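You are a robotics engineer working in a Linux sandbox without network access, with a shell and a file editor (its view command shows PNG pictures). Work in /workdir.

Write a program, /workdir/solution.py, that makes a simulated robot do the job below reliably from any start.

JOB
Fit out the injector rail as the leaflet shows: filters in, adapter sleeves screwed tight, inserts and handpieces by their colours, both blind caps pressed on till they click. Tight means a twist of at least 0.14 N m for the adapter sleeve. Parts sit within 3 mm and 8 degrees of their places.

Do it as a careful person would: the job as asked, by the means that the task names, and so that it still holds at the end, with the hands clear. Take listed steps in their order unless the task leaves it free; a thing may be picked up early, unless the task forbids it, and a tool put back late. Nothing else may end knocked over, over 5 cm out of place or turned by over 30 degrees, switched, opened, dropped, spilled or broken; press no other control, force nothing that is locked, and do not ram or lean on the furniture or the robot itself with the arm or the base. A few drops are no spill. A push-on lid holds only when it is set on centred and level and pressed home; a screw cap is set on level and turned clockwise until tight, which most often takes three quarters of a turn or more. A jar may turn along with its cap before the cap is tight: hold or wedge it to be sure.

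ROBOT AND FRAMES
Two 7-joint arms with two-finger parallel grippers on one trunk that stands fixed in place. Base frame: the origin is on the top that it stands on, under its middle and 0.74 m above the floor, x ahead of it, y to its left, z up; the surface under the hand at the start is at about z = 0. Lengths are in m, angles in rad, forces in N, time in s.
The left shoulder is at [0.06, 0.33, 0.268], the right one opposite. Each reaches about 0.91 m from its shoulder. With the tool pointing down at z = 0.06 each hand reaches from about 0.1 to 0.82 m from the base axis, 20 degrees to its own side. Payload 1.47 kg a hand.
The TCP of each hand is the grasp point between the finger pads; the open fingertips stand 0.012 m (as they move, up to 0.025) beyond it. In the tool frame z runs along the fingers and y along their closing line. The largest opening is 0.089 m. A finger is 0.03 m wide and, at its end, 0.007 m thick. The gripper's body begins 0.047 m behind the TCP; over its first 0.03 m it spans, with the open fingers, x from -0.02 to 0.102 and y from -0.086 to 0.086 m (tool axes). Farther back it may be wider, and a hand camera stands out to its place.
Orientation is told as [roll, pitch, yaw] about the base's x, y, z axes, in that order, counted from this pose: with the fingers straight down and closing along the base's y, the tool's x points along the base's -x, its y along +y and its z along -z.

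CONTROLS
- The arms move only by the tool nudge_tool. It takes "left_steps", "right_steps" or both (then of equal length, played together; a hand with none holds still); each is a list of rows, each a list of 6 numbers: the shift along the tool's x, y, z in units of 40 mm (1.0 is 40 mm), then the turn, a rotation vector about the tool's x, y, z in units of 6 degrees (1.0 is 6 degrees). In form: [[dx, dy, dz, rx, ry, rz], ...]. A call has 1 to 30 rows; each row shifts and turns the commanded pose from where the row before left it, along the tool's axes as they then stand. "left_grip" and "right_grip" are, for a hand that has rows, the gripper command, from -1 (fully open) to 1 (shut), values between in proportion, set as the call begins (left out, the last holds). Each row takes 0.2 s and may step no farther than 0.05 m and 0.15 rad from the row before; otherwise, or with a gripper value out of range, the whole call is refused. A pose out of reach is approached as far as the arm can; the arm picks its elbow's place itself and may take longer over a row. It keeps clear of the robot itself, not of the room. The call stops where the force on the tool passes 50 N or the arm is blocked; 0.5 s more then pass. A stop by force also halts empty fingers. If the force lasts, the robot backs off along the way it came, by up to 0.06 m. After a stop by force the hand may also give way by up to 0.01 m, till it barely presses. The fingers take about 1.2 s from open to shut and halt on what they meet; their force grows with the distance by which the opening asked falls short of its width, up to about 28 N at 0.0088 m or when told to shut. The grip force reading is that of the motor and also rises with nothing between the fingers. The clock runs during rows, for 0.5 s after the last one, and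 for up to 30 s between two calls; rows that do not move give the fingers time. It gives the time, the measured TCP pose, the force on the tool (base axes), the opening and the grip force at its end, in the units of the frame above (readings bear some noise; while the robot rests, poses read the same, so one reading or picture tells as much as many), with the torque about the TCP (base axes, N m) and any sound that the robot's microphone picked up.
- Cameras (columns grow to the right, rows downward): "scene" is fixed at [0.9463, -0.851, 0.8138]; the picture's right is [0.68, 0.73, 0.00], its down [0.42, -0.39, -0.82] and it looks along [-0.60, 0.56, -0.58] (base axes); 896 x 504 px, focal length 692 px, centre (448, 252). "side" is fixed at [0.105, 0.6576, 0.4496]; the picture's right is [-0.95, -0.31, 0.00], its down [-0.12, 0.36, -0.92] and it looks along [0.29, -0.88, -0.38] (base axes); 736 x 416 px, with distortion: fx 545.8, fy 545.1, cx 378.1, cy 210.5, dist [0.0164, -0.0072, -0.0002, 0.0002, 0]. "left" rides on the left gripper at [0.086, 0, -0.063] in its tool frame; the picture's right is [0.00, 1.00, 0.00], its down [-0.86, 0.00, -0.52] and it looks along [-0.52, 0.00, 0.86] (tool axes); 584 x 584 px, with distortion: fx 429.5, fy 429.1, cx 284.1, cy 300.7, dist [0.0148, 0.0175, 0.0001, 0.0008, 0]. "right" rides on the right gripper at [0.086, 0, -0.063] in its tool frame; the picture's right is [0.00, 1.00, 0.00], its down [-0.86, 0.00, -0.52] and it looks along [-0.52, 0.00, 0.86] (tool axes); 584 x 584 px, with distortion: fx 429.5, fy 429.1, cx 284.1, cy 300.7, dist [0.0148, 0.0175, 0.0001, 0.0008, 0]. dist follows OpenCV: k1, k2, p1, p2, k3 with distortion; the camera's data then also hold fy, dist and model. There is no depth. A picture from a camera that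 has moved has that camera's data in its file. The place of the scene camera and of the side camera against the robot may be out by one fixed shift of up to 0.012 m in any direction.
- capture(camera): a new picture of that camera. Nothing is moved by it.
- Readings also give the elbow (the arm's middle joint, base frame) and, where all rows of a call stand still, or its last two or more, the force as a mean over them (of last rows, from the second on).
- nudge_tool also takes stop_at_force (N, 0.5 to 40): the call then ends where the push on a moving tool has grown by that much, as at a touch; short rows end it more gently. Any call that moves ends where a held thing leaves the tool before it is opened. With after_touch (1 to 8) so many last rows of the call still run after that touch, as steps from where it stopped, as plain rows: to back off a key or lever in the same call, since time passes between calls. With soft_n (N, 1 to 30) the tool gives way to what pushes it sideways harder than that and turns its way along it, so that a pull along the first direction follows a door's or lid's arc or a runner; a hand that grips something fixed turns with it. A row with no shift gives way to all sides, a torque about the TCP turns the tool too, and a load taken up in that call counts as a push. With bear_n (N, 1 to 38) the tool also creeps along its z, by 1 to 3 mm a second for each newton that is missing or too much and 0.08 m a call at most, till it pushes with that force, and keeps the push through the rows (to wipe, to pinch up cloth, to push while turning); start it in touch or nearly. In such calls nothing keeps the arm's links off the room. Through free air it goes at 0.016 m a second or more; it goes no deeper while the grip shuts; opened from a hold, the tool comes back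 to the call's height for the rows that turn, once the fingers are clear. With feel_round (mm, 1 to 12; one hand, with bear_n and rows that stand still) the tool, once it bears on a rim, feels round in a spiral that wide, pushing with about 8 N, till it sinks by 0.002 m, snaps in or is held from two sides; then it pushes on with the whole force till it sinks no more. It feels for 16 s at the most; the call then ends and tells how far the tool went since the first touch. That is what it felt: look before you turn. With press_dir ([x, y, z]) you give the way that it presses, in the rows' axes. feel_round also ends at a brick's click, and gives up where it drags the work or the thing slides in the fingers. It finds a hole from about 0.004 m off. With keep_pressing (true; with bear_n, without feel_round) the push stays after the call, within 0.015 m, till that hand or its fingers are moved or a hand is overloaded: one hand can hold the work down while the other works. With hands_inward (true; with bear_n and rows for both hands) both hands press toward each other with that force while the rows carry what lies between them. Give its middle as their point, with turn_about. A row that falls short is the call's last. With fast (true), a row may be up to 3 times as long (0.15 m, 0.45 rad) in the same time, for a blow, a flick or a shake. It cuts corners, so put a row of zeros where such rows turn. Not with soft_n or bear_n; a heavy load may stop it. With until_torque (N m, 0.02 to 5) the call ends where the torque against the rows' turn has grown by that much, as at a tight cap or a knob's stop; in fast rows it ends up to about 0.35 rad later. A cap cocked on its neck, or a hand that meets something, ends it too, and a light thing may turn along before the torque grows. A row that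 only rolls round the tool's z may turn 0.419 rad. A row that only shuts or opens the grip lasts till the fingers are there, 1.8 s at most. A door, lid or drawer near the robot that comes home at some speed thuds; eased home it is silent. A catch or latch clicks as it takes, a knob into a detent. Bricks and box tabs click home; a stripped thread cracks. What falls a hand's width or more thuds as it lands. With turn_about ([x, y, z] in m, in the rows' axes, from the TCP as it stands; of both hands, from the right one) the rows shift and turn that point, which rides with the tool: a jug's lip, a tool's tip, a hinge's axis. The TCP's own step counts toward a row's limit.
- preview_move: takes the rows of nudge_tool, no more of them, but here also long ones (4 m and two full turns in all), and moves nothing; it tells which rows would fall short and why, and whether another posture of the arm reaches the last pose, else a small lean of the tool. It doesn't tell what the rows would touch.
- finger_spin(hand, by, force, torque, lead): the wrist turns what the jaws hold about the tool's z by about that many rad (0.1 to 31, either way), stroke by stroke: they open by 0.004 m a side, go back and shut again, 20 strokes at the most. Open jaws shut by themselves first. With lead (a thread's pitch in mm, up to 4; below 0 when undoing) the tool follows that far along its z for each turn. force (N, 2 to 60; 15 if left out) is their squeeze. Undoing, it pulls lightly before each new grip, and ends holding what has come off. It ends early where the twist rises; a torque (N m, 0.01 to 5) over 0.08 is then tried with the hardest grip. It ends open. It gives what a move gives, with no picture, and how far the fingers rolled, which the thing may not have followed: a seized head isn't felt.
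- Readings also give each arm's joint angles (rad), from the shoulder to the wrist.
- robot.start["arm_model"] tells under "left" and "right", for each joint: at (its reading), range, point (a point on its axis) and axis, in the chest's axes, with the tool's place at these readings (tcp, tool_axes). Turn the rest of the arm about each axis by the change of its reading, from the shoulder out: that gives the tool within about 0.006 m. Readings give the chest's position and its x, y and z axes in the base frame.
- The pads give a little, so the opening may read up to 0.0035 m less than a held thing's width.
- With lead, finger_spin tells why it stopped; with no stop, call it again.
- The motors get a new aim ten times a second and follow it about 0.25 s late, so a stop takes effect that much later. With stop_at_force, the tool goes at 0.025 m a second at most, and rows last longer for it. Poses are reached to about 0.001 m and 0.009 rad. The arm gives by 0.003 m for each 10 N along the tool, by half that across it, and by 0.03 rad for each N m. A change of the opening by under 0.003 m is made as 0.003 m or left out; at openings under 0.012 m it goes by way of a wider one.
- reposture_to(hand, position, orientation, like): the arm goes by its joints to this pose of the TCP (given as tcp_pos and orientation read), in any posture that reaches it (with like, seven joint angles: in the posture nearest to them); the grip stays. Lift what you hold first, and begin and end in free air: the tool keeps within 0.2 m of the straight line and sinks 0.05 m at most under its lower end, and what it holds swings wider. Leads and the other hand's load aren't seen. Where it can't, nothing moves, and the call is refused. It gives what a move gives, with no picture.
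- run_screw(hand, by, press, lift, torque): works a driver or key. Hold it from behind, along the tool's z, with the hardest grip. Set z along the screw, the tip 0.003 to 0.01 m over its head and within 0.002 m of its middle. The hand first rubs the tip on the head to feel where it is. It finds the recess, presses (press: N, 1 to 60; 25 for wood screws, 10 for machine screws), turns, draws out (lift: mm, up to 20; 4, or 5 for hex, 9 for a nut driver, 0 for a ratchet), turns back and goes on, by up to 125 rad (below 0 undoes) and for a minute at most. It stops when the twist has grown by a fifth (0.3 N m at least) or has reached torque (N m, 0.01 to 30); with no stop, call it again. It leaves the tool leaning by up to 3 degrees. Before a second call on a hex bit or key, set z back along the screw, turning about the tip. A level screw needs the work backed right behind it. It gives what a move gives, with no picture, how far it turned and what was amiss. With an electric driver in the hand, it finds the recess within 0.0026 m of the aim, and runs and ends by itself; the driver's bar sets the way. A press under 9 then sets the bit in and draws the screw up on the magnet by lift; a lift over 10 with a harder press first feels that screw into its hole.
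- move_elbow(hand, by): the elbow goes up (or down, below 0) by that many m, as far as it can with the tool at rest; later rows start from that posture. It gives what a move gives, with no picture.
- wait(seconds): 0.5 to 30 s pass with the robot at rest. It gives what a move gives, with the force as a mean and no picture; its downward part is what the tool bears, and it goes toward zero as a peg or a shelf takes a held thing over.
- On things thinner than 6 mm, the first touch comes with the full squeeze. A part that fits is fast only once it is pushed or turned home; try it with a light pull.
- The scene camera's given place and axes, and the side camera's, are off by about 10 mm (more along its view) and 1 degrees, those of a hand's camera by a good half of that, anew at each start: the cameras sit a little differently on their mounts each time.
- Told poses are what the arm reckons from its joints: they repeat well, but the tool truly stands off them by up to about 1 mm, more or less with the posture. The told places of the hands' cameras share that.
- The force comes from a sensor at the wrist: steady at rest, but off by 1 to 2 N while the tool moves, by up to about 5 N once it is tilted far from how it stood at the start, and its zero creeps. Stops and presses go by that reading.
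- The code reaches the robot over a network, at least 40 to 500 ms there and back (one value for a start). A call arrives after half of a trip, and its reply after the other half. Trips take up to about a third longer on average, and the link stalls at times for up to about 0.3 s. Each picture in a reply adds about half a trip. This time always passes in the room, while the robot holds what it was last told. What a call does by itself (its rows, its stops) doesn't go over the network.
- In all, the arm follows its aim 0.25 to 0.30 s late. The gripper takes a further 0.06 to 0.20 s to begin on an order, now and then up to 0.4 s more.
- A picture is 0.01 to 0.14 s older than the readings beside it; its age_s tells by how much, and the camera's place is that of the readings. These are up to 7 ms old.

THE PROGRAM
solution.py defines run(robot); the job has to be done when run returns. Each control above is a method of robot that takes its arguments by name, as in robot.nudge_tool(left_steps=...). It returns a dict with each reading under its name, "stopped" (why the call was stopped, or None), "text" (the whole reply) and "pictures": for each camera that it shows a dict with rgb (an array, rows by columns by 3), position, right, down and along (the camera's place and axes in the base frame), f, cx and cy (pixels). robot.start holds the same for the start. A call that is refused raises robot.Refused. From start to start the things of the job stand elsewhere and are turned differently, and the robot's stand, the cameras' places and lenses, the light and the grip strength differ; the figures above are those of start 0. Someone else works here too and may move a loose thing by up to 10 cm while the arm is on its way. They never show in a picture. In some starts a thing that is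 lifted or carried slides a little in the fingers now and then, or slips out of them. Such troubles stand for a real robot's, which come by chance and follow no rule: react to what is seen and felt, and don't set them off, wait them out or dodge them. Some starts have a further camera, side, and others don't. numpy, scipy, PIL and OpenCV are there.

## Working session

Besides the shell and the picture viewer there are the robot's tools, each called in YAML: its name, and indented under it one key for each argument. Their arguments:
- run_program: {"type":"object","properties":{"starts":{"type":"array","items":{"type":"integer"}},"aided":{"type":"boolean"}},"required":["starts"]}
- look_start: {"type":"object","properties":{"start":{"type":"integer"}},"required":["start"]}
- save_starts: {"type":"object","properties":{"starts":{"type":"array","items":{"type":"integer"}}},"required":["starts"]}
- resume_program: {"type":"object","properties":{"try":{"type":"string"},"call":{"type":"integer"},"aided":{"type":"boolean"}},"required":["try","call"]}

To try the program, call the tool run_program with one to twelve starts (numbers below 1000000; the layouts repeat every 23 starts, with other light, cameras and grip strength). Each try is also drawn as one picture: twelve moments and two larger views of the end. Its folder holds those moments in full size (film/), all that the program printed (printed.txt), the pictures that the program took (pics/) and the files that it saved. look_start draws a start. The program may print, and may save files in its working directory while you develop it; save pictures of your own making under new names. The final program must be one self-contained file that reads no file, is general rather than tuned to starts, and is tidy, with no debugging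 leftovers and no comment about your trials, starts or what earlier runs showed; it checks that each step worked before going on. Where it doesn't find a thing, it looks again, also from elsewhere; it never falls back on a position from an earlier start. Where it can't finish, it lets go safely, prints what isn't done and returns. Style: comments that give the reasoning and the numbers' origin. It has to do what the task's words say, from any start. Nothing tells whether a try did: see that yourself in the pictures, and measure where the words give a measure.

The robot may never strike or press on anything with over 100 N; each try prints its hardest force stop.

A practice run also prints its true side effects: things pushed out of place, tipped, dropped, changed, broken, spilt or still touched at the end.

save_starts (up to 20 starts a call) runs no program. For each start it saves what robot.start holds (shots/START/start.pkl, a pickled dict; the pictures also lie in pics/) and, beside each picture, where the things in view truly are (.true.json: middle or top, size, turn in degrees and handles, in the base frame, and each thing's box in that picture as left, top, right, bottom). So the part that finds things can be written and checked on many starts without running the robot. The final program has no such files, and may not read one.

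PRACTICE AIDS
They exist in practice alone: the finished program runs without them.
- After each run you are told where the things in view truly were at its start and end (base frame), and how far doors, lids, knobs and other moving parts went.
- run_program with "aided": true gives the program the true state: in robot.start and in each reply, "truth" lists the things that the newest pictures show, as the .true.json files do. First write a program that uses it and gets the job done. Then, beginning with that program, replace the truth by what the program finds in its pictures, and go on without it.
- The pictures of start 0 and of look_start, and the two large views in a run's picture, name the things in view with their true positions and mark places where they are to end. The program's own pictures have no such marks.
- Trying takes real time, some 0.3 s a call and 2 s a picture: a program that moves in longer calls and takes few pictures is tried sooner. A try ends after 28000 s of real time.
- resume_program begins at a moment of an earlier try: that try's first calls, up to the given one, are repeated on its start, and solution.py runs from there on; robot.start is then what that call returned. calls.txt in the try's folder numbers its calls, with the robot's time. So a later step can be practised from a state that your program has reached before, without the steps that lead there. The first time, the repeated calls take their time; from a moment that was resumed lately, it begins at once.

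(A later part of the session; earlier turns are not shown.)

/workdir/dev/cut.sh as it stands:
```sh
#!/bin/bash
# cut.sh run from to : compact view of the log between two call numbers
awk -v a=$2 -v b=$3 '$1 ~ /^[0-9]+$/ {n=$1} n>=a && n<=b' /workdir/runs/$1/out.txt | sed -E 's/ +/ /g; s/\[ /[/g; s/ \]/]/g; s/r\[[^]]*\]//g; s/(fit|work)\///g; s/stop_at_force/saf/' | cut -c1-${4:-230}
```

```bash
cd /workdir && ls && dev/cut.sh 038_start132 0 70 2>&1 | head -120
```

```text
build.sh
dev
pics
runs
shots
solution.py
src
start0
tmp
tools_mont.py
1 1214s r search/look_from/bring/reposture [0.3193 -0.1492 0.3281] w 0.0887 0.0 F [-0.2 -0.4 0.] q7 -2.4 
2 look r pose-aim [-0.2 -0. -0.4] [0. 1. 5.]
 note + () - () 2.1s
3 1218s r search/look_from/bring/reposture [0.2399 -0.1395 0.3284] w 0.0887 0.2 F [0. -0.3 0.2] q7 -2.4 
4 look r pose-aim [-0.4 0.3 -0.] [-1. 3. 7.]
 note + () - () 1.8s
5 1222s r search/look_from/bring/reposture [0.437 -0.1583 0.3285] w 0.0887 0.1 F [-0.2 0. 0.1] q7 -2.5 
6 look r pose-aim [-0.1 0. -0.3] [2. -0. 6.]
 note + () - () 2.1s
7 1231s r search/look_from/bring/reposture [0.2279 -0.3648 0.3283] w 0.0887 0.0 F [-0.2 -0.4 0.1] q7 2.0 
8 look r pose-aim [-0.1 0. -0.3] [3. -2. 3.]
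 note + () - () 1.8s
9 1237s r search/look_from/bring/park/reposture [0.2997 -0.4997 0.3606] w 0.0887 0.1 F [0.3 -0.3 0.3] q7 -0.6 
10 1240s l search/look_from/bring/reposture [0.24 0.1199 0.3287] w 0.0423 0.1 F [1. -0.9 0.2] q7 -2.4 
11 1242s l search/look_from/open_to {'left_grip': -1.0} [0.2403 0.1202 0.3287] w 0.0887 0.1 F [0.7 -1. 0.5] q7 -2.4 
12 look l pose-aim [0.2 -0. 0.2] [2. -0. -1.]
 note + () - () 1.7s
13 1247s l search/look_from/bring/park/reposture [0.2996 0.5001 0.36] w 0.0887 0.0 F [0.8 -1. 0.5] q7 -0.6 
14 1251s r search/look_from/bring/reposture [0.428 -0.365 0.3279] w 0.0887 0.1 F [-0.5 -0.6 0.1] q7 2.5 
15 look r pose-aim [-0.3 -0.6 -0.4] [-5. -1. -2.]
 note + (<red handpiece [0.4864 -0.3674 0.0079] 0.80 ~h97 t-7>) - () 1.4s
 search -> (<red handpiece [0.4864 -0.3674 0.0079] 0.80 ~h97 t-7>) 12.0s
 next_move ( (<red handpiece [0.4864 -0.3674 0.0079] 0.80 ~h97 t-7>) right) -> Move(right <red handpiece [0.4864 -0.3674 0.0079] 0.80 ~h97 t-7> y-83p-0r-0 -> <red handpiece [0.4676 -0.3697 0.0079] 0.00 ~h97 t-7> y-83p-0r-0 w 0.019
16 1260s r rake/approach/bring/reposture [0.4757 -0.3486 0.3299] w 0.0887 0.0 F [0.2 -0.4 0.6] q7 -1.7 
17 look r pose-aim [0.2 0.2 -0.5] [-1. 1. 3.]
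 note + () - () 1.7s
19 1264s r rake/approach/open_to {'right_grip': 0.53} [0.4757 -0.3486 0.3297] w 0.0209 0.1 F [0.1 -0.4 0.4] q7 -1.7 
20 1273s r rake/approach/go {'saf': 10} [0.475 -0.3491 0.1162] w 0.0209 0.0 F [0.2 -0.4 0.4] q7 -1.7 
21 1275s r rake/approach/go {'saf': 10} [0.475 -0.3493 0.0869] w 0.0209 0.0 F [0.2 -0.4 0.4] q7 -1.7 
22 look r pose-aim [-0.3 -0.1 -0.3] [-1. 0. 4.]
 locate (view <red handpiece [0.4864 -0.3674 0.0079] 0.80 ~h97 t-7> 0.0140) -> <red handpiece [0.4859 -0.3654 0.0095] 0.82 ~h99 t0> 0.2s
23 1280s r rake/feel {'saf': 3} [0.475 -0.3507 0.0438] w 0.0209 0.5 F [0.5 -0.2 0.7] q7 -2.0 stopped in row 12 (right hand): the force on the tool changed by as much as was asked; the commanded pose now lies on the row's line, as 
24 1281s r rake/feel {'saf': 15} [0.4577 -0.3548 0.0444] w 0.0209 0.0 F [-0.1 1.1 3.5] q7 -2.0 
 rake -> None 2.1s
25 1282s r attempt/let_go/open_to {'right_grip': 0.53} [0.4576 -0.3549 0.0444] w 0.0209 0.0 F [0.1 0.9 3.8] q7 -2.0 
26 1284s r attempt/let_go [0.4577 -0.3607 0.0872] w 0.0209 0.2 F [-0.1 -0.1 0.] q7 -2.0 
 search -> (<red handpiece [0.4676 -0.3697 0.0079] 0.00 ~h97 t-7>) 0.0s
 next_move ( (<red handpiece [0.4676 -0.3697 0.0079] 0.00 ~h97 t-7>) right) -> Move(left <red handpiece [0.4676 -0.3697 0.0079] 0.00 ~h97 t-7> y97p47r0 -> <red handpiece [0.3457 -0.1796 0.] 0.00 h-120 t90> y-120p-50r-0 w 0.019 hov
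27 1287s r bring/park/rise [0.4574 -0.3615 0.3301] w 0.0209 0.1 F [0.4 -0.3 -0.5] q7 -1.9 
28 1289s r take/approach/bring/park/reposture [0.3001 -0.5001 0.3599] w 0.0209 0.1 F [0.8 -0.2 0.3] q7 -0.6 
29 1292s l take/approach/bring/reposture [0.4584 -0.2841 0.3297] w 0.0887 0.0 F [1. -1.7 0.7] q7 -0.7 
30 look l pose-aim [1. 1.5 -0.2] [1. -0. 4.]
 note + (<red handpiece [0.4873 -0.3678 0.0095] 0.75 ~h99 t0>) - () 1.2s
32 1297s l take/approach/open_to {'left_grip': 0.26} [0.4573 -0.2853 0.3295] w 0.0331 0.1 F [0.7 -1.7 0.6] q7 -0.7 
33 1308s l take/approach/go {'saf': 10} [0.4567 -0.2852 0.0807] w 0.0331 0.1 F [0.6 -1.7 0.7] q7 -0.9 
34 1309s l take/approach/go {'saf': 10} [0.458 -0.2913 0.075] w 0.0331 0.1 F [0.5 -1.2 0.5] q7 -0.9 
35 look l pose-aim [-0.2 0.3 -0.3] [1. -0. 4.]
 locate (view <red handpiece [0.4676 -0.3697 0.0079] 0.00 ~h97 t-7> 0.0140) -> None 0.9s
36 1311s l take/approach [0.457 -0.285 0.0818] w 0.0331 0.1 F [0.4 -1.4 0.6] q7 -0.9 
 take SETBACK it is not where it was
 transfer SETBACK it is not where it was
 search -> (<red handpiece [0.4873 -0.3678 0.0095] 0.75 ~h99 t0>) 0.0s
 next_move ( (<red handpiece [0.4873 -0.3678 0.0095] 0.75 ~h99 t0>) left) -> None 0.6s
37 1314s l bring/park/rise [0.4572 -0.2849 0.3298] w 0.0331 0.1 F [0.4 -1.5 0.6] q7 -0.7 
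38 1316s l search/look_from/bring/park/reposture [0.3001 0.5004 0.3599] w 0.0331 0.0 F [0.7 -1.1 0.7] q7 -0.6 
39 1321s r search/look_from/bring/reposture [0.5096 -0.334 0.3289] w 0.0209 0.0 F [-0.4 -0.4 0.3] q7 2.4 
40 1323s r search/look_from/open_to {'right_grip': -1.0} [0.5097 -0.3345 0.3285] w 0.0887 0.0 F [-0.4 -0.7 0.] q7 2.4 
41 look r pose-aim [0.2 0. -0.1] [-3. 0. 1.]
 note + () - () 1.8s
42 1328s r search/look_from/bring/reposture [0.4279 -0.3642 0.3287] w 0.0887 0.1 F [-0.3 -0.5 0.] q7 2.5 
43 look r pose-aim [-0. -0.2 -0.1] [-1. -2. 1.]
 note + () - () 1.7s
44 1336s r search/look_from/bring/reposture [0.437 -0.1581 0.3285] w 0.0887 0.1 F [-0.2 -0.2 0.] q7 -2.5 
45 look r pose-aim [0. -0.1 0.2] [-1. -1. 3.]
 note + () - () 1.9s
46 1345s r search/look_from/bring/reposture [0.44 -0.6098 0.3287] w 0.0887 0.0 F [-0.3 -0.3 0.1] q7 2.4 
47 look r pose-aim [-0. 0.3 0.2] [-4. -3. 2.]
 note + () - () 1.4s
48 1349s r search/look_from/bring/reposture [0.2277 -0.3648 0.3281] w 0.0887 0.1 F [-0.5 -0.7 0.3] q7 2.0 
49 look r pose-aim [0.1 -0.4 -0.1] [-2. -2. 3.]
 note + () - () 1.9s
50 1358s r search/look_from/bring/reposture [0.2408 -0.14 0.3285] w 0.0887 0.0 F [-0.2 -0.3 0.2] q7 -2.4 
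51 look r pose-aim [0.3 -0.2 -0.2] [-4. 1. 1.]
 note + () - () 1.8s
52 1366s r search/look_from/bring/reposture [0.241 -0.62 0.329] w 0.0887 0.1 F [-0.2 -0.3 0.1] q7 2.2 
53 look r pose-aim [0.2 -0.1 0.5] [-4. 2. -3.]
 note + () - () 1.1s
54 1373s r search/look_from/bring/reposture [0.4323 0.0929 0.3288] w 0.0887 0.1 F [0. -0.1 -0.1] q7 -1.8 
55 look r pose-aim [-0.6 0.1 -0.6] [-2. 2. 3.]
 note + () - () 1.6s
56 1378s r search/look_from/bring/reposture [0.0197 -0.1407 0.3282] w 0.0887 0.0 F [-0.4 -0.1 0.4] q7 -1.6 
57 look r pose-aim [-0.4 -0.3 -0.2] [1. 2. 2.]
 note + () - () 2.1s
58 1386s r search/look_from/bring/reposture [0.0203 -0.6198 0.3288] w 0.0887 0.1 F [-0.4 -0.1 0.1] q7 1.6 
59 look r pose-aim [-0.5 0.2 0.] [-0. 1. 2.]
 note + () - () 0.7s
60 1390s r search/look_from/bring/park/reposture [0.3003 -0.4996 0.3597] w 0.0887 0.0 F [0.3 -0.3 0.3] q7 -0.6 
61 1393s l search/look_from/bring/reposture [0.24 0.1201 0.3285] w 0.0331 0.1 F [0.4 -1.4 0.6] q7 -2.4 
62 1395s l search/look_from/open_to {'left_grip': -1.0} [0.2403 0.1204 0.3285] w 0.0887 0.1 F [0.6 -1.4 0.8] q7 -2.4 
63 look l pose-aim [0.2 -0.1 0.1] [-2. -1. -4.]
 note + () - () 1.7s
64 1399s l search/look_from/bring/reposture [0.0199 0.1196 0.3286] w 0.0887 0.1 F [0.6 -1.5 0.5] q7 -1.6 
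65 look l pose-aim [-0.3 -0.3 -0.3] [1. 1. 5.]
 note + () - () 1.2s
66 1406s l search/look_from/bring/reposture [0.4204 0.2989 0.3286] w 0.0887 0.0 F [0.3 -0.6 0.7] q7 2.4 
67 look l pose-aim [-0.2 0.1 0.] [0. -0. 1.]
 note + () - () 0.9s
68 1412s l search/look_from/bring/park/reposture [0.2996 0.5004 0.3597] w 0.0887 0.1 F [0.2 -1.3 0.7] q7 -0.6 
69 1416s r search/look_from/bring/reposture [0.2217 0.2975 0.3289] w 0.0887 0.0 F [0.3 0. 0.1] q7 -1.0 
70 look r pose-aim [1.1 -0.6 0.5] [-3. 0. 3.]
 note + () - () 1.7s
 search -> (<red handpiece [0.4873 -0.3678 0.0095] 0.75 ~h99 t0>) 23.8s
 next_move ( (<red handpiece [0.4873 -0.3678 0.0095] 0.75 ~h99 t0>) right) -> None 0.6s
 fit ( handpiece red 1) -> None 43.0s
loose (<green handpiece [0.3842 -0.3357 0.006] 0.68 h0 t90> <yellow handpiece [0.3856 -0.4406 0.006] 0.86 h0 t90> <blue handpiece [0.3851 -0.4926 0.006] 0.82 h0 t90> <red handpiece [0.4873 -0.3678 0.0095] 0.75 ~h99 t0>)
```

```bash
cd /workdir && cat src/i_job.py
```

```text
# ---------------------------------------------------------------------------------------------
# The job
# ---------------------------------------------------------------------------------------------

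class Job:
    def __init__(self, robot):
        self.arms = [Arm(robot, "left"), Arm(robot, "right")]
        self.arm = None         # the arm that is at work; the other one is parked
        self.bench = Bench(self.arms)
        self.planner = None
        self.colours = None     # of the four middle ports
        self.lookouts = []      # the spots over which a search is still to look
        self.looks_left = 0     # how many more pictures the searches of this step may take
        self.doubted = []       # where a part seemed to be, and could not be seen or taken from close by
        self.steps = []         # (kind, colour, port), in the leaflet's order
        self.done = {}          # for each step that is done, its part

    def bring(self, arm, pose):
        """Takes an empty hand to a pose high above the bench."""
        if self.arm not in (None, arm):
            self.arm.park()
        self.arm = arm
        arm.rise()
        arm.reposture(pose)

    # ---- Looking round ----

    def look_from(self, spot, pitch, yaw=None):
        """A picture from 0.42 above this spot, by the arm and the turn of the wrist that come easiest; or None."""
        options = []
        poses = [tool_pose([*spot[:2], 0.42], turn, pitch) @ frame(-CAMERA[:3, 3]) for turn in YAWS]
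        points = np.array([apply(pose, hand_points(WIDEST)) for pose in poses])
        free = clearance(points, self.bench.robot + self.bench.boards) > 0.03
        for arm in self.arms:
            leeway = np.where(free, arm.leeway(poses), -1)
            costs = 0.6 * (arm is not self.arm) + 2 * (apart(spot, arm.base * [1, -1, 1]) < 0.3) - np.minimum(leeway, 0.6)
            costs += 0 if yaw is None else abs((YAWS - yaw + np.pi) % (2 * np.pi) - np.pi)
            options += [(cost, arm, pose) for cost, pose, left in zip(costs, poses, leeway) if left > 0.1]
        for _, arm, pose in sorted(options, key=lambda option: option[0])[:12:4]:
            try:
                self.bring(arm, pose)
            except Setback:
                continue
            if arm.width < 0.08:
                arm.open_to(WIDEST)
            return arm.look()
        return None

    def calibrate(self, arm, rail):
        """Four pictures from over the rail's middle, each at another opening and a quarter turn on."""
        middle, views = rail[:3, 3], []
        azimuth, _ = arm.bearing(rail)
        self.bring(arm, tool_pose(middle + UP * TRAVEL, azimuth + np.pi / 4))
        for quarter, width in enumerate((WIDEST, 0.065, 0.045, 0.03)):
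            arm.open_to(width)
            arm.reposture(tool_pose(middle + UP * 0.19, azimuth + np.pi / 4 + quarter * np.pi / 2))
            views.append(arm.look())
        arm.mount, rail = mount_and_rail(views, mount_from_fingers(views), rail)
        for view in views:
            view.set_mount(arm.mount)
        return rail, views

    def survey_rail(self):
        """Finds the rail, calibrates both cameras over it and reads its labels."""
        for spot in grid([0.26, 0.4, 0.15], [-0.2, 0.0, -0.1, 0.1, -0.3, 0.25]):
            view = self.look_from(spot, 0.35, np.pi / 2)
            rail = view and find_rail(view)
            if rail is None:
                continue
            try:
                rails, views = {}, []
                for arm in sorted(self.arms, key=lambda arm: arm is not self.arm):
                    rails[arm], seen = self.calibrate(arm, rail)
                    rail, views = rails[arm], views + seen
            except Setback:
                continue
            for side in (np.eye(4), frame(turn=UP * np.pi)):
                self.colours = read_labels(views, rail @ side)
                if self.colours:
                    self.bench.rail = rail @ side
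                    self.bench.ports = {arm: apply(rails[arm] @ side, PORTS) for arm in self.arms}
                    return
        raise Setback("the rail with its four coloured labels was not found")

    def survey_parts(self):
        """Slanting pictures along the rail show the parts, the handpieces' bands and the leaflet behind them."""
        bench, rail = self.bench, self.bench.rail
        stations = np.linspace(-0.3, 0.3, 5) * np.sign((rail[:3, 3] - self.arm.base) @ rail[:3, 1])
        views = [self.look_from(apply(rail, [-0.1, y, 0]), 0.17, yaw_of(rail)) for y in stations]
        views = [view for view in views if view]
        leaflet = find_leaflet(views)
        if leaflet:
            bench.boards.append(block(leaflet[0] @ frame([0.049, 0, 0]), 0.05, leaflet[1], -0.01, 0.31))
        bench.fence_off()
        for view in views:
            bench.note(view)
        bench.add_holders()

    def begin_search(self, near):
        spots = apply(self.bench.rail, grid([-0.3, -0.08, 0.12], [-0.48, -0.26, 0, 0.26, 0.48], [0]))
        self.lookouts = [near, *sorted(spots, key=lambda spot: apart(spot, near))][:self.looks_left]

    def search(self, kind, colour):
        """The waiting parts of this sort. While fewer are known than needed, it looks from more and more places."""
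        bench = self.bench
        needed = (sum(step[:2] == (kind, colour) for step in self.steps)
                  - sum((part.kind, part.colour) == (kind, colour) for part in bench.fitted))
        while True:
            parts = bench.waiting(kind, colour)
            sure = [part for part in parts if all(apart(part.mark, place) > 0.015 for place in self.doubted)]
            if len(sure) >= needed or not self.lookouts:
                return sure or parts
            bench.fallen.add(kind)
            self.looks_left -= 1
            view = self.look_from(self.lookouts.pop(0), 0.4, yaw_of(bench.rail))
            if view:
                bench.note(view, kind, colour)

    def sits(self, kind, colour, port):
        """Whether such a part sits on the port, as seen from where the hand is or else from either side."""
        bench = self.bench
        for y in (None, -0.08, 0.08):
            spot = None if y is None else apply(bench.rail, PORTS[port] + [-0.15, y, 0])
            view = self.arm.look() if y is None else self.look_from(spot, 0.2, yaw_of(bench.rail))
            target = bench.seated(self.arm, kind, colour, port)
            seen = view and locate(bench.screened(view, bench.on_port(port)), target, 0.004)
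            # A handpiece leans in the play of its insert, which shifts its band by up to 0.002.
            if seen and apart(seen.pos, target.pos) < 0.0025 + 0.002 * (kind is HANDPIECE):
                return True
        return False

    # ---- Moving one part ----

    def look_closely(self, move):
        """Corrects the move by a close picture of its part."""
        part, bench = move.part, self.bench
        view = bench.screened(move.arm.look(), bench.itself(part))
        # From afar, a fallen sleeve is known to 0.012 and other parts to 0.005.
        seen = either_way_up(view, part, 0.014) if part.kind in bench.fallen else locate(view, part, 0.008)
        bench.loose.remove(part)
        if seen is None:
            self.begin_search(part.mark)
            self.doubted.append(part.mark)
            raise Setback("it is not where it was")
        move.part = seen
        bench.loose.append(seen)
        as_planned = np.allclose(part.pose, seen.pose, atol=0.001)     # two close pictures differ by that much
        if norm(turn_between(part.pose, seen.pose)) > 0.7 or not (as_planned or self.planner.can_take(move)):
            raise Upset("it does not lie as it seemed to from afar")

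    def approach(self, move):
        """Looks at the part from above, makes sure of a way for it, and looks at it again from close by."""
        arm, kind, bench = move.arm, move.part.kind, self.bench
        out, top = way_out(move.part, move.grip)
        self.bring(arm, top)
        bench.note(arm.look())
        if move.part not in bench.loose or not self.planner.can_take(move):
            raise Upset("things have been moved")
        ways = (way for way in islice(self.planner.routes(move), 6) if arm.can([out, move.grip, *way, move.goal]))
        move.way = next(ways, None)
        if move.way is None:
            raise Setback(f"the {arm.side} arm can't reach all of the way")
        arm.open_to(move.opening)
        # What has fallen may lie among things that are not known, so the hand then goes ready for a touch.
        care = {"stop_at_force": 10} if kind in bench.fallen else {}
        arm.go(out, **care)
        try:
            arm.go(standoff(move.part, move.grip), **care)
            self.look_closely(move)
        except Setback:
            arm.move(out)
            raise

    def rake(self, move):
        """Sets a fingertip on the far shoulder of a lying part and draws it along."""
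        self.approach(move)
        move.arm.feel(backed(move.grip, 0.02), raised(move.grip, -0.002), force=3)
        move.arm.feel(frame(move.target.mark - move.part.mark) @ move.arm.aim, force=15)
        self.bench.loose.remove(move.part)

    def take(self, move):
        """Shuts the fingers on the part."""
        self.approach(move)
        arm, kind = move.arm, move.part.kind
        try:
            if arm.feel(backed(move.grip, 0.02), move.grip) and norm((arm.pose - move.grip)[:3, 3]) > 0.003:
                raise Setback("the fingers met something on the way down")
            move.held = inv(arm.pose) @ move.part.pose
            move.held[1, 3] -= apply(move.held, UP * kind.middle)[1]    # the pads centre it
            arm.open_to(move.hold)
            # The pads give by up to 3.5 mm, the handpieces taper, and rubber gives by more than is asked at times.
            if not (arm.holding and (move.hold or move.width) - 0.006 < arm.width < move.width + 0.002):
                raise Setback("the fingers did not close on it")
        except Setback:
            arm.open_to(move.opening)
            arm.move(backed(move.grip, 0.02), way_out(move.part, move.grip)[0])
            raise
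        self.bench.loose.remove(move.part)
        arm.heard = ""
        move.way[0] = lifted(move.part, arm.aim)

    def line_up(self, move):
        """Measures the part in the fingers, and its port by what lies right under it."""
        arm, bench, port = move.arm, self.bench, move.port
        view = bench.screened(arm.look(), [] if port is None else bench.on_port(port))
        move.held = inv(view.hand) @ see_held(view, move.part.at(view.hand @ move.held)).pose
        if port is None:
            return
        expected, below = bench.ports[arm][port], bench.on_port(port)
        if not below:
            middle = port_near(view, expected, 0.003)
        else:
            # A filter has play in its port, so it tells nothing; the others count as far as their outline fits.
            top = bench.seated(arm, below[-1].kind, below[-1].colour, port)
            seen = top.kind is not FILTER and locate(view, top, 0.003)
            middle = expected + seen.score * (seen.pos - expected) if seen and apart(seen.pos, expected) < 0.003 else None
        if middle is not None:
            bench.ports[arm][port, :2] = move.target.pose[:2, 3] = middle[:2]

    def set_in(self, move):
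        """Lowers the held part until it rests in or on its seat; from the second try on it feels round a rim."""
        arm, kind = move.arm, move.part.kind
        for attempt in range(4):
            self.line_up(move)
            arm.go(raised(move.goal, move.hover), step=0.015)
            arm.feel(raised(move.goal, -0.004))
            if not arm.holding:
                break
            if attempt > 0 and arm.pose[2, 3] - move.goal[2, 3] > kind.slack:
                arm.press(8, feel_round=4)
            if arm.pose[2, 3] - move.goal[2, 3] < kind.slack:
                return
            arm.go(raised(move.goal, move.hover), step=0.015)
        raise Setback("it does not go in")

    def set_down(self, move):
        """Lowers the held part until it touches the bench."""
        if move.target.stance == UPRIGHT:
            self.line_up(move)
        move.arm.go(raised(move.goal, move.hover), step=0.015)
        move.arm.feel(raised(move.goal, -0.015))

    def let_go(self, move, part):
        """Opens the hand and draws it back from the part, which is left as given."""
        arm = move.arm
        # A slim part that stands free topples at a touch, so the fingers leave it more air.
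        arm.open_to(max(move.opening, 0.05 * (part.stance == UPRIGHT and part.pos[2] < 0.002 and bool(part.kind.sunk))))
        arm.move(standoff(part, arm.aim), step=0.02)
        arm.aim = arm.pose

    def put_back(self, move):
        """Back the way it came and down by touch, since it may hang lower than it did."""
        arm, way = move.arm, move.way
        reached = int(np.argmin([norm((pose - arm.pose)[:3, 3]) for pose in way]))
        if reached > 0:
            arm.move(*way[reached:0:-1])
        arm.feel(way[0], move.grip)
        self.let_go(move, move.part)
        arm.move(way_out(move.part, arm.aim)[0])
        self.bench.loose.append(move.part)

    def transfer(self, move):
        """Takes the part and brings it to rest at its target, still held."""
        self.take(move)
        arm, way, width = move.arm, move.way, move.arm.width
        try:
            arm.go(way[0], step=0.015)
            if arm.width < width - 0.001:
                raise Upset("it slid in the fingers")
            arm.go(*way[1:])
            if not arm.holding:     # the robot notices only when what leaves the fingers was held firmly
                raise Loss()
            if move.port is None:
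                self.set_down(move)
            else:
                self.set_in(move)
        except Setback:
            arm.open_to(move.hold)    # fingers that are following a sliding part get there first
            if arm.holding:
                self.put_back(move)
                raise
            self.begin_search(arm.pose[:3, 3])
            arm.open_to(move.opening)
            raise Loss("it slipped out of the fingers") from None

    # ---- Making it fast ----

    def screw(self, move, afresh):
        """Takes the sleeve again, centred on its port, and turns it tight. Its thread takes three turns of 1.5 mm."""
        arm = move.arm
        centred = grip_pose(SLEEVE, move.target.pos + UP * 0.004, yaw_of(arm.aim))
        arm.open_to(move.opening)
        # Feeling round a rim leaves the commanded pose up to 7 mm off, which shows only once the hand has moved.
        arm.move(centred, stop_at_force=6)
        arm.aim = arm.pose
        arm.go(centred, stop_at_force=6)
        arm.open_to(0)
        if afresh:
            arm.spin(-13.0, -1.5)
            arm.open_to(0)
        arm.press(6)
        tight = any(arm.spin(13.0, 1.5) for _ in range(3))
        self.let_go(move, move.target)
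        return tight

    def press_on(self, move, force):
        """Presses on the part's top with the shut fingertips; gives how far that then stands above its place."""
        arm = move.arm
        pose = backed(tool_pose(move.target.pos + UP * move.part.kind.height, yaw_of(arm.aim)), tip_depth(0))
        arm.open_to(0)
        arm.go(raised(pose, 0.03), step=0.015)
        arm.feel(raised(pose, -0.004))
        if force:
            arm.press(force)
            arm.move(raised(pose, 0.015), step=0.015)
            arm.feel(raised(pose, -0.004))
        gap = arm.pose[2, 3] - pose[2, 3]
        arm.move(raised(pose, 0.05))
        arm.open_to(move.opening)
        return gap

    def fasten(self, move):
        """Makes the part fast and lets go of it; whether it went home."""
        kind = move.part.kind
        if kind in (FILTER, HANDPIECE):
            move.arm.press(5 if kind is FILTER else 12)
            self.let_go(move, move.target)
            return True
        if kind is not SLEEVE and move.arm.holding:
            self.let_go(move, move.target)
        for attempt in range(3):
            try:
                tight = kind is not SLEEVE or self.screw(move, afresh=attempt > 0)
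                # A push fit takes 35 N at the most. A part that is cocked stands over 4 mm high.
                level = self.press_on(move, {SLEEVE: 0, CAP: 38, INSERT: 15}[kind]) < 0.003
                # A cap sinks by only 1 mm as it clicks on, so that is told by its sound.
                if tight and level and (kind is not CAP or "snap" in move.arm.heard):
                    return True
            except Setback as setback:
                print(f"{move.part}: {setback}")
                self.let_go(move, move.target)
        return False

    # ---- The steps ----

    def see_heading(self, part):
        """Finds which way a handpiece faces that has been stood on the bench, from straight above."""
        if self.look_from(part.pos, 0.4):
            low = raised(self.arm.aim, -0.13)
            if np.isfinite(self.planner.costs(self.arm, [[self.arm.aim, low]], WIDEST, [])[0]):
                self.arm.move(low)
            part.pose = seen_from_above(self.arm.look(), part)

    def see_to_port(self, move):
        """A part that has left the fingers may have come down on its port. Gives what attempt gives."""
        arm, kind = move.arm, move.part.kind
        if kind is HANDPIECE:   # it either stands in its insert, which the look that follows tells, or has toppled off
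            return True
        out, top = way_out(move.target, move.goal)
        self.bring(arm, top)
        arm.go(out, standoff(move.target, move.goal))
        for _ in range(3):
            gap = self.press_on(move, 0)
            if gap < -0.003:    # the fingertips met nothing
                return None
            if gap < 0.003 if kind is FILTER else self.fasten(move):
                return True
            # It is crooked or upside down, so it goes back to the bench as it is. That way round it may be narrower.
            arm.open_to(move.opening + 0.008)
            arm.go(standoff(move.target, move.goal))
            arm.feel(move.goal)
            arm.open_to(max(move.hold - 0.007, 0))
            if not arm.feel(raised(arm.aim, move.hover), force=10) and arm.holding:
                self.put_back(move)
                return None
            self.let_go(move, move.target)
        return False

    def attempt(self, move):
        """Carries out the move. Gives whether its part went home, or None if it has not come onto the port."""
        try:
            if move.hover:
                self.transfer(move)
            else:
                self.rake(move)
        except Loss as loss:
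            print(f"{move.part}: {loss}")
            self.bench.fallen.add(move.part.kind)
            return None if move.port is None else self.see_to_port(move)
        if move.port is not None:
            return self.fasten(move)
        self.let_go(move, move.target)
        self.bench.loose.append(move.target)
        self.planner.detours += move.target.stance == move.part.stance
        return None

    def fit(self, kind, colour, port):
        """Brings a part to the port and makes it fast, with as many moves and new tries as that takes."""
        bench, move = self.bench, None
        self.planner, self.doubted, self.looks_left = Planner(self.arms, bench, port), [], 48    # the whole bench thrice
        self.begin_search(bench.rail[:3, 3])
        bench.wanted = {step[0] for step in self.steps if step not in self.done}
        bench.loose = [part for part in bench.loose if part.kind in bench.wanted]   # the rest are stale entries
        for _ in range(30):
            parts = self.search(kind, colour)
            for part in parts:
                shifted = move and part is move.target and move.part.stance == UPRIGHT
                if kind is HANDPIECE and part.stance == UPRIGHT and part.pos[2] < 0.002 and not shifted:
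                    self.see_heading(part)
            move = self.planner.next_move(parts, self.arm)
            if move is None:
                if not self.lookouts:
                    return
                self.doubted += [part.mark for part in parts]    # what can't be taken may be a look-alike
                continue
            try:
                home = self.attempt(move)
            except Setback as setback:
                print(f"{move.part}: {setback}")
                if not isinstance(setback, Upset):
                    self.planner.failed.append(move)
                    if sum(failed.part.overlaps(move.part) for failed in self.planner.failed) > 2:
                        self.doubted.append(move.part.mark)
                continue
            if home is not None and self.sits(kind, colour, port):
                bench.fitted.append(bench.seated(self.arm, kind, colour, port))
                if home:
                    self.done[kind, colour, port] = bench.fitted[-1]
                return

    def fit_all(self, kind):
        """All steps with this kind of part, and once more those that failed. Nothing goes on top of a failed step."""
        for step in 2 * [step for step in self.steps if step[0] is kind]:
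            below = [other for other in self.steps[:self.steps.index(step)] if other[2] == step[2]]
            if all(other in self.done for other in below) and len(self.bench.on_port(step[2])) == len(below):
                self.fit(*step)

    def work(self):
        for arm in self.arms[::-1]:
            arm.move(raised(arm.aim, max(0.0, 0.36 - arm.aim[2, 3])))
            arm.park()
        self.survey_rail()
        self.survey_parts()
        middle = list(enumerate(self.colours, start=1))
        self.steps = [(kind, "", port) for kind in (FILTER, SLEEVE) for port, _ in middle] + [(CAP, "", 0), (CAP, "", 5)]
        self.steps += [(kind, colour, port) for kind in (INSERT, HANDPIECE) for port, colour in middle]
        for kind in (FILTER, SLEEVE, CAP, INSERT, HANDPIECE):
            self.fit_all(kind)
        self.finish()

    def finish(self):
        """The handpieces only stand in their inserts, so all of them get a last look from the front."""
        self.look_from(apply(self.bench.rail, [-0.15, 0, 0]), 0.2, yaw_of(self.bench.rail))
        for step in [step for step in self.done if step[0] is HANDPIECE]:
            if not self.sits(*step):
                self.bench.fitted.remove(self.done.pop(step))
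                self.fit(*step)
        for kind, colour, port in self.steps:
            if (kind, colour, port) not in self.done:
                print(f"Not done: the {colour} {kind.name} on port {port + 1}".replace("  ", " "))
        self.arm.park()


def run(robot):
    try:
        Job(robot).work()
    except Setback as setback:
        print(f"Stopped, with empty hands: {setback}")
```

```bash
cd /workdir && cat src/h_plan.py && ls runs/038_start132 runs/038_start132/pics | head -60
```

```text
# ---------------------------------------------------------------------------------------------
# Planning: which hand takes a part, how, and along which way
# ---------------------------------------------------------------------------------------------

YAWS = np.radians(np.arange(0, 360, 10))
PITCHES = np.radians([0, -10, 10, -18, 18, -26, -34, -42])
CORNER_PITCHES = np.radians([52, 58, 47, -35])  # at either end of a quarter turn the camera still clears the bench
LEAN_COST = 8   # for each rad: an upright hand holds best, so it leans only where it can't get there otherwise
HOVER = 0.055   # from this high over its seat, a held part no longer hides the seat from the camera


def standoff(part, grip):
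    """The pose on the way to this grip from which the part is looked at, with the fingertips above it."""
    return backed(grip, (0.045 if part.stance == LYING else part.kind.height - part.kind.reach + 0.03) / -grip[2, 2])


def way_out(part, grip, z=TRAVEL):
    """The way up from a grip. A part may stand under an overhang, so the hand first draws well back."""
    return way_up(grip, z, 0.075 if part.stance == LYING else 0.15)


def lifted(part, grip):
    """The grip raised until the part is out of its holder."""
    return raised(grip, part.kind.sunk + 0.005)


def likeness(first, second):
    """How alike two poses of the tool are turned: 1 if the same, near 0 if they differ by a radian."""
    return np.exp(-(norm(turn_between(first, second)) / 0.5) ** 2)


def lowest_cost(options):
    return min((cost for cost, _ in options), default=np.inf)


@dataclass
class Move:
    """One part from one place to another."""
    arm: Arm
    part: Part
    target: Part        # the same part as it is to end
    held: np.ndarray    # its pose in the tool frame
    width: float        # its size between the pads
    air: float = AIR
    hover: float = HOVER    # the carry ends this far above the target; 0 if it is only raked along the bench
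    port: int = None    # None for a move to another spot on the bench
    way: list = None    # the tool's poses from just above the grip to above the goal

    @property
    def grip(self):
        return self.part.pose @ inv(self.held)

    @property
    def goal(self):
        return self.target.pose @ inv(self.held)

    @property
    def opening(self):
        return self.width + 2 * self.air

    @property
    def hold(self):
        """The opening that is asked for. Of a fallen insert the pads may catch only the stem, which is 0.025 thick."""
        kind = self.part.kind
        width = 0.025 if kind is INSERT and self.part.stance != UPRIGHT else self.width
        return width - kind.squash if kind.squash else 0.0


class Planner:
    """Plans the moves for one step. It weighs options as (cost, move); a cost under 4 is an easy move."""

    def __init__(self, arms, bench, port):
        self.arms, self.bench, self.port = arms, bench, port
        self.busy = None    # the arm that is at work; changing to the other one takes time
        self.failed = []    # moves that did not work
        self.detours = 0    # how many moves have only led to another spot on the bench

    def costs(self, arm, paths, opening, but):
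        """How awkward each of these paths of the hand is, and inf where it won't do.

        Less than 12 mm between the hand and anything else costs, and so do a joint within 0.4 rad of its
        stop and work near the other arm.
        """
        paths = np.array(paths)
        leeway = np.minimum(arm.leeway(paths[:, 0], self.bench.things(but)), arm.leeway(paths[:, -1]))
        costs, able = np.full(len(paths), np.inf), leeway > 0.02
        if able.any():
            points = np.array([np.vstack([apply(pose, hand_points(opening)) for pose in path]) for path in paths[able]])
            room = clearance(points, self.bench.blocks(but), 0.012)
            crowding = np.maximum(0.3 - norm(paths[able, 0, :2, 3] - arm.base[:2] * [1, -1], axis=1), 0)
            cost = (0.012 - room) / 0.004 + np.maximum(0.4 - leeway[able], 0) + 10 * crowding
            costs[able] = np.where((room > 0.0005) & (points[..., 2].min(1) > 0.001), cost, np.inf)
        return costs

    def taking_costs(self, arm, part, grips, opening):
        paths, sights = [], []
        for grip in grips:
            out, top = way_out(part, lifted(part, grip))
            paths.append([grip, lifted(part, grip), backed(grip, 0.04), standoff(part, grip), out, top])
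            sights.append(np.linspace(part.mark, apply(standoff(part, grip), CAMERA[:3, 3]), 20))
        costs = self.costs(arm, paths, opening, self.bench.itself(part))
        costs += 2 * (clearance(np.array(sights), self.bench.blocks(self.bench.itself(part))) < 0.003)
        if part.kind is HANDPIECE and part.stance == UPRIGHT:
            # Its head has to point roughly along the pads, or it meets the finger links.
            askew = np.arcsin(np.minimum(abs(np.array(grips)[:, :3, 1] @ part.pose[:3, 0]), 1))
            costs = np.where(askew < np.radians(35), costs + 2 * askew, np.inf)
            # From nearly straight above, its body hides its band.
            costs += [3 * (apart(sight[0], sight[-1]) < 0.3 * norm(sight[0] - sight[-1])) for sight in sights]
        for move in self.failed:
            if move.arm is arm and apart(move.part.pos, part.pos) < 0.02:
                costs += [0.5 + 2 * likeness(move.grip, grip) for grip in grips]
        return costs

    def can_take(self, move):
        return np.isfinite(self.taking_costs(move.arm, move.part, [move.grip], move.opening)[0])

    def giving_costs(self, moves):
        arm, part, port, paths = moves[0].arm, moves[0].part, moves[0].port, []
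        for move in moves:
            goal = move.goal
            # Sleeves are screwed, and caps and inserts pressed, with the hand upright.
            upright = tool_pose(goal[:3, 3], yaw_of(goal)) if port is not None and not part.kind.sunk else goal
            paths.append([goal, upright, backed(goal, 0.04), standoff(move.target, goal), raised(goal, move.hover)])
        but = self.bench.itself(part) + ([] if port is None else self.bench.on_port(port))
        costs = self.costs(arm, paths, moves[0].opening, but)
        for failed in self.failed:
            if failed.arm is arm:
                costs += [0.7 * (failed.port == port) + likeness(failed.goal, path[0]) for path in paths]
        return costs

    def options(self, arm, part, grips, extra, targets, width, air=AIR, **how):
        """The better ones of these grips, which cost so much extra, each with each of the targets (part: its cost)."""
        taking = self.taking_costs(arm, part, grips, width + 2 * air) + extra + 0.25 * (arm is not self.busy)
        pairs = [(taking[k] + cost, Move(arm, part, target, inv(grips[k]) @ part.pose, width, air, **how))
                 for k in np.argsort(taking)[:max(3, 36 // (len(targets) or 1))] if np.isfinite(taking[k])
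                 for target, cost in targets.items()]
        giving = self.giving_costs([move for _, move in pairs]) if pairs else []
        return [(first + second + 0.1 * norm(turn_between(move.grip, move.goal)), move)
                for (first, move), second in zip(pairs, giving) if np.isfinite(second)]

    def fitting(self, parts, turns):
        """Moves that bring one of these upright parts to the port, turned by one of these angles against the rail."""
        options = []
        for pitch, arm, part in product(PITCHES, self.arms, parts):
            kind, extra = part.kind, LEAN_COST * abs(pitch)
            if extra <= lowest_cost(options):
                seat = self.bench.seated(arm, kind, part.colour, self.port).pose
                options += self.options(arm, part, [grip_pose(kind, part.pos, part.heading + yaw, pitch) for yaw in YAWS],
                                        extra, {part.at(seat @ frame(turn=UP * turn)): 0 for turn in turns},
                                        2 * kind.radius, hover=kind.mouth - kind.seat + HOVER, port=self.port)
        return options

    def room(self, part, poses):
        """How much space the part has round it in each of these poses."""
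        points = np.array([apply(pose, part_points(part.kind)) for pose in poses])
        return clearance(points, self.bench.blocks(self.bench.itself(part)))

    def places(self, part, stance):
        """The part in that stance in a few roomy clearings, each with what it would cost to take it from there."""
        clearings = sorted(self.bench.clearings)
        if not clearings:
            return {}
        spots, poses = [], np.array([frame([x, y, 0]) for x, y in clearings])
        for pose in poses[np.argsort(0.1 * norm(poses[:, :3, 3] - part.mark, axis=1) - self.room(part, poses))]:
            if all(apart(pose[:3, 3], spot) > 0.07 for spot in spots):
                spots.append(pose[:3, 3])
        places = [part.resting(spot, yaw, stance) for spot in spots[:8] for yaw in YAWS[::4]]
        grips = [[corner_grip(place, pitch) for pitch in CORNER_PITCHES[[0, -1]]] if stance != UPRIGHT else
                 [grip_pose(part.kind, place.pos, place.heading + turn) for turn in (0, np.pi)] for place in places]
        paths = [[grip, *way_out(place, grip, 0.25)] for place, pair in zip(places, grips) for grip in pair]
        costs = np.hstack([self.costs(arm, paths, 2 * (part.kind.radius + AIR), self.bench.itself(part)).reshape(-1, 2)
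                           for arm in self.arms])
        # One good grip is needed there, and more of them leave more choice.
        costs = costs.min(1) + 0.5 * np.isinf(costs).sum(1)
        roomy = self.room(part, [place.pose for place in places]) > 0.025
        return {place: cost for place, cost, fits in zip(places, costs, roomy) if fits and np.isfinite(cost)}

    def turning(self, part):
        """Moves that stand a lying part on its end, or lay an upended one on its side.

        A hand that came from above would end level, with its body in the bench. So it takes the part leaning
        one way, and sets it down leaning the other way.
        """
        width = 2 * part.kind.radius
        if part.floor > 0.002 or part.kind is HANDPIECE and self.room(part, [part.pose])[0] < 0.002:
            return []   # what rests on something is first brought to the bench, where its angle is known well enough
        if part.stance == UPENDED:
            # It is round, so it may be taken to face the way in which a hand leans best.
            ways = [part.resting(part.mark, yaw, UPENDED) for yaw in YAWS]
            grips = [corner_grip(way, CORNER_PITCHES[0]) for way in ways]
            costs = np.min([self.taking_costs(arm, part, grips, width + 2 * AIR) for arm in self.arms], axis=0)
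            part.pose = ways[costs.argmin()].pose
        grips, places = [corner_grip(part, pitch) for pitch in CORNER_PITCHES], self.places(part, part.stance + 1)
        return sum((self.options(arm, part, grips, 0, places, width) for arm in self.arms), [])

    def shifting(self, part):
        """Moves that bring a part as it is to a clearing, where it can be taken in a better way."""
        kind = part.kind
        places = {place: cost for place, cost in self.places(part, part.stance).items() if apart(place.mark, part.mark) > 0.04}
        if part.stance != LYING:
            foot, (yaws, pitches) = np.r_[part.pos[:2], part.floor], grid(part.heading + YAWS, PITCHES).T
            ways = [([grip_pose(kind, foot, *angles) for angles in zip(yaws, pitches)],
                     LEAN_COST * abs(pitches), 2 * kind.radius)]
        else:
            # What has rolled against something lies along it, and has its ends free.
            ways = [lying_grips(part, by_ends) for by_ends in (False, True) if not (by_ends and kind is HANDPIECE)]
        return sum((self.options(arm, part, grips, extra + 2 * (1 + self.detours), places, width)
                    for arm, (grips, extra, width) in product(self.arms, ways)), [])

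    def raking(self, part):
        """Moves that draw a lying part sideways with one fingertip, where it is too close to something to be gripped."""
        kind, air, options = part.kind, 0.001, []
        asides, behinds, leans = grid(np.array([0, 1, -1]) * kind.height / 6, np.radians([30, 12]), np.radians([0, 20, 33, 44])).T
        for turn, arm, facing in product((0, np.pi), self.arms, (0, np.pi)):
            # If it rolls, the fingertip has passed over it after about one diameter.
            place = part.at(frame(apply(frame(turn=UP * (part.heading + turn)), [0, -2 * kind.radius, 0])) @ part.pose)
            before, after = self.room(part, [part.pose, (part.pose + place.pose) / 2])
            if after > min(before + 0.003, 0.01):
                poses = [raking_pose(part, turn, *way, 2 * (kind.radius + air)) @ frame(turn=UP * facing)
                         for way in zip(asides, behinds, leans)]
                options += self.options(arm, part, poses, 8 + leans - 4 * behinds, {place: 0}, 2 * kind.radius, air, hover=0.0)
        return options

    def next_move(self, parts, busy):
        """The best move towards getting one of these parts onto the port, or None."""
        self.busy, upright = busy, [part for part in parts if part.stance == UPRIGHT]
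        # A handpiece is to face as on the leaflet; the other parts are round.
        facing = any(part.kind is HANDPIECE for part in upright)
        options = self.fitting(upright, [0] if facing else YAWS[::2])
        for moves, stances, easy in ((self.turning, (UPENDED, LYING), 4), (self.shifting, (UPENDED, LYING, UPRIGHT), 4),
                                     (self.raking, (LYING,), 8)):
            for part in parts:
                if part.stance in stances and lowest_cost(options) > easy:
                    options += moves(part)
        if facing and lowest_cost(options) > 14:
            options = self.fitting(upright, YAWS[::2]) or options
        return min(options, key=lambda option: option[0])[1] if options else None

    def routes(self, move):
        """Ways from the grip to above the goal, the plainest first.

        Each runs as low as leaves 0.02 of room, so that a part that slips has little way to fall.
        """
        arm, part, end = move.arm, move.part, raised(move.goal, move.hover)
        if not move.hover:
            yield [move.grip, end]
            return
        start, blocks = lifted(part, move.grip), self.bench.blocks(self.bench.itself(part))
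        load = apply(move.held, part_points(part.kind))
        if part.kind is HANDPIECE:   # its smooth taper may slide down between the pads
            load = np.vstack([load, apply(move.held, circle(part.kind.radius, -0.03, 8))])
        body = np.vstack([hand_points(move.width), load])
        for needed, righting, bulge in product((0.02, 0.006), (0, 1), (0, 0.06, -0.06, 0.12, -0.12, 0.18, -0.18)):
            for z in np.arange(max(start[2, 3], end[2, 3]), TRAVEL + 0.04, 0.03):
                out, top = way_out(part, start, z)
                over = [top] + arm.arc(top, raised(end, z - end[2, 3]), bulge, righting)
                if (clearance(np.vstack([apply(pose, body) for pose in over]), blocks, needed) >= needed
                        and arm.leeway(over, self.bench.things()).min() > 0):
                    yield [start, out, *over, end]
                    break
runs/038_start132:
calls.txt
film
film.png
log.pkl
out.txt
pics
printed.txt
solution.py

runs/038_start132/pics:
520_right.json
520_right.png
522_right.json
522_right.png
524_right.json
524_right.png
526_right.json
526_right.png
530_left.json
530_left.png
534_right.json
534_right.png
536_right.json
536_right.png
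541_right.json
541_right.png
549_left.json
549_left.png
554_left.json
554_left.png
561_right.json
561_right.png
563_right.json
563_right.png
565_right.json
565_right.png
567_right.json
567_right.png
569_right.json
569_right.png
571_right.json
571_right.png
573_right.json
573_right.png
575_right.json
575_right.png
577_right.json
577_right.png
580_right.json
580_right.png
584_left.json
584_left.png
586_left.json
586_left.png
588_left.json
588_left.png
591_right.json
591_right.png
```

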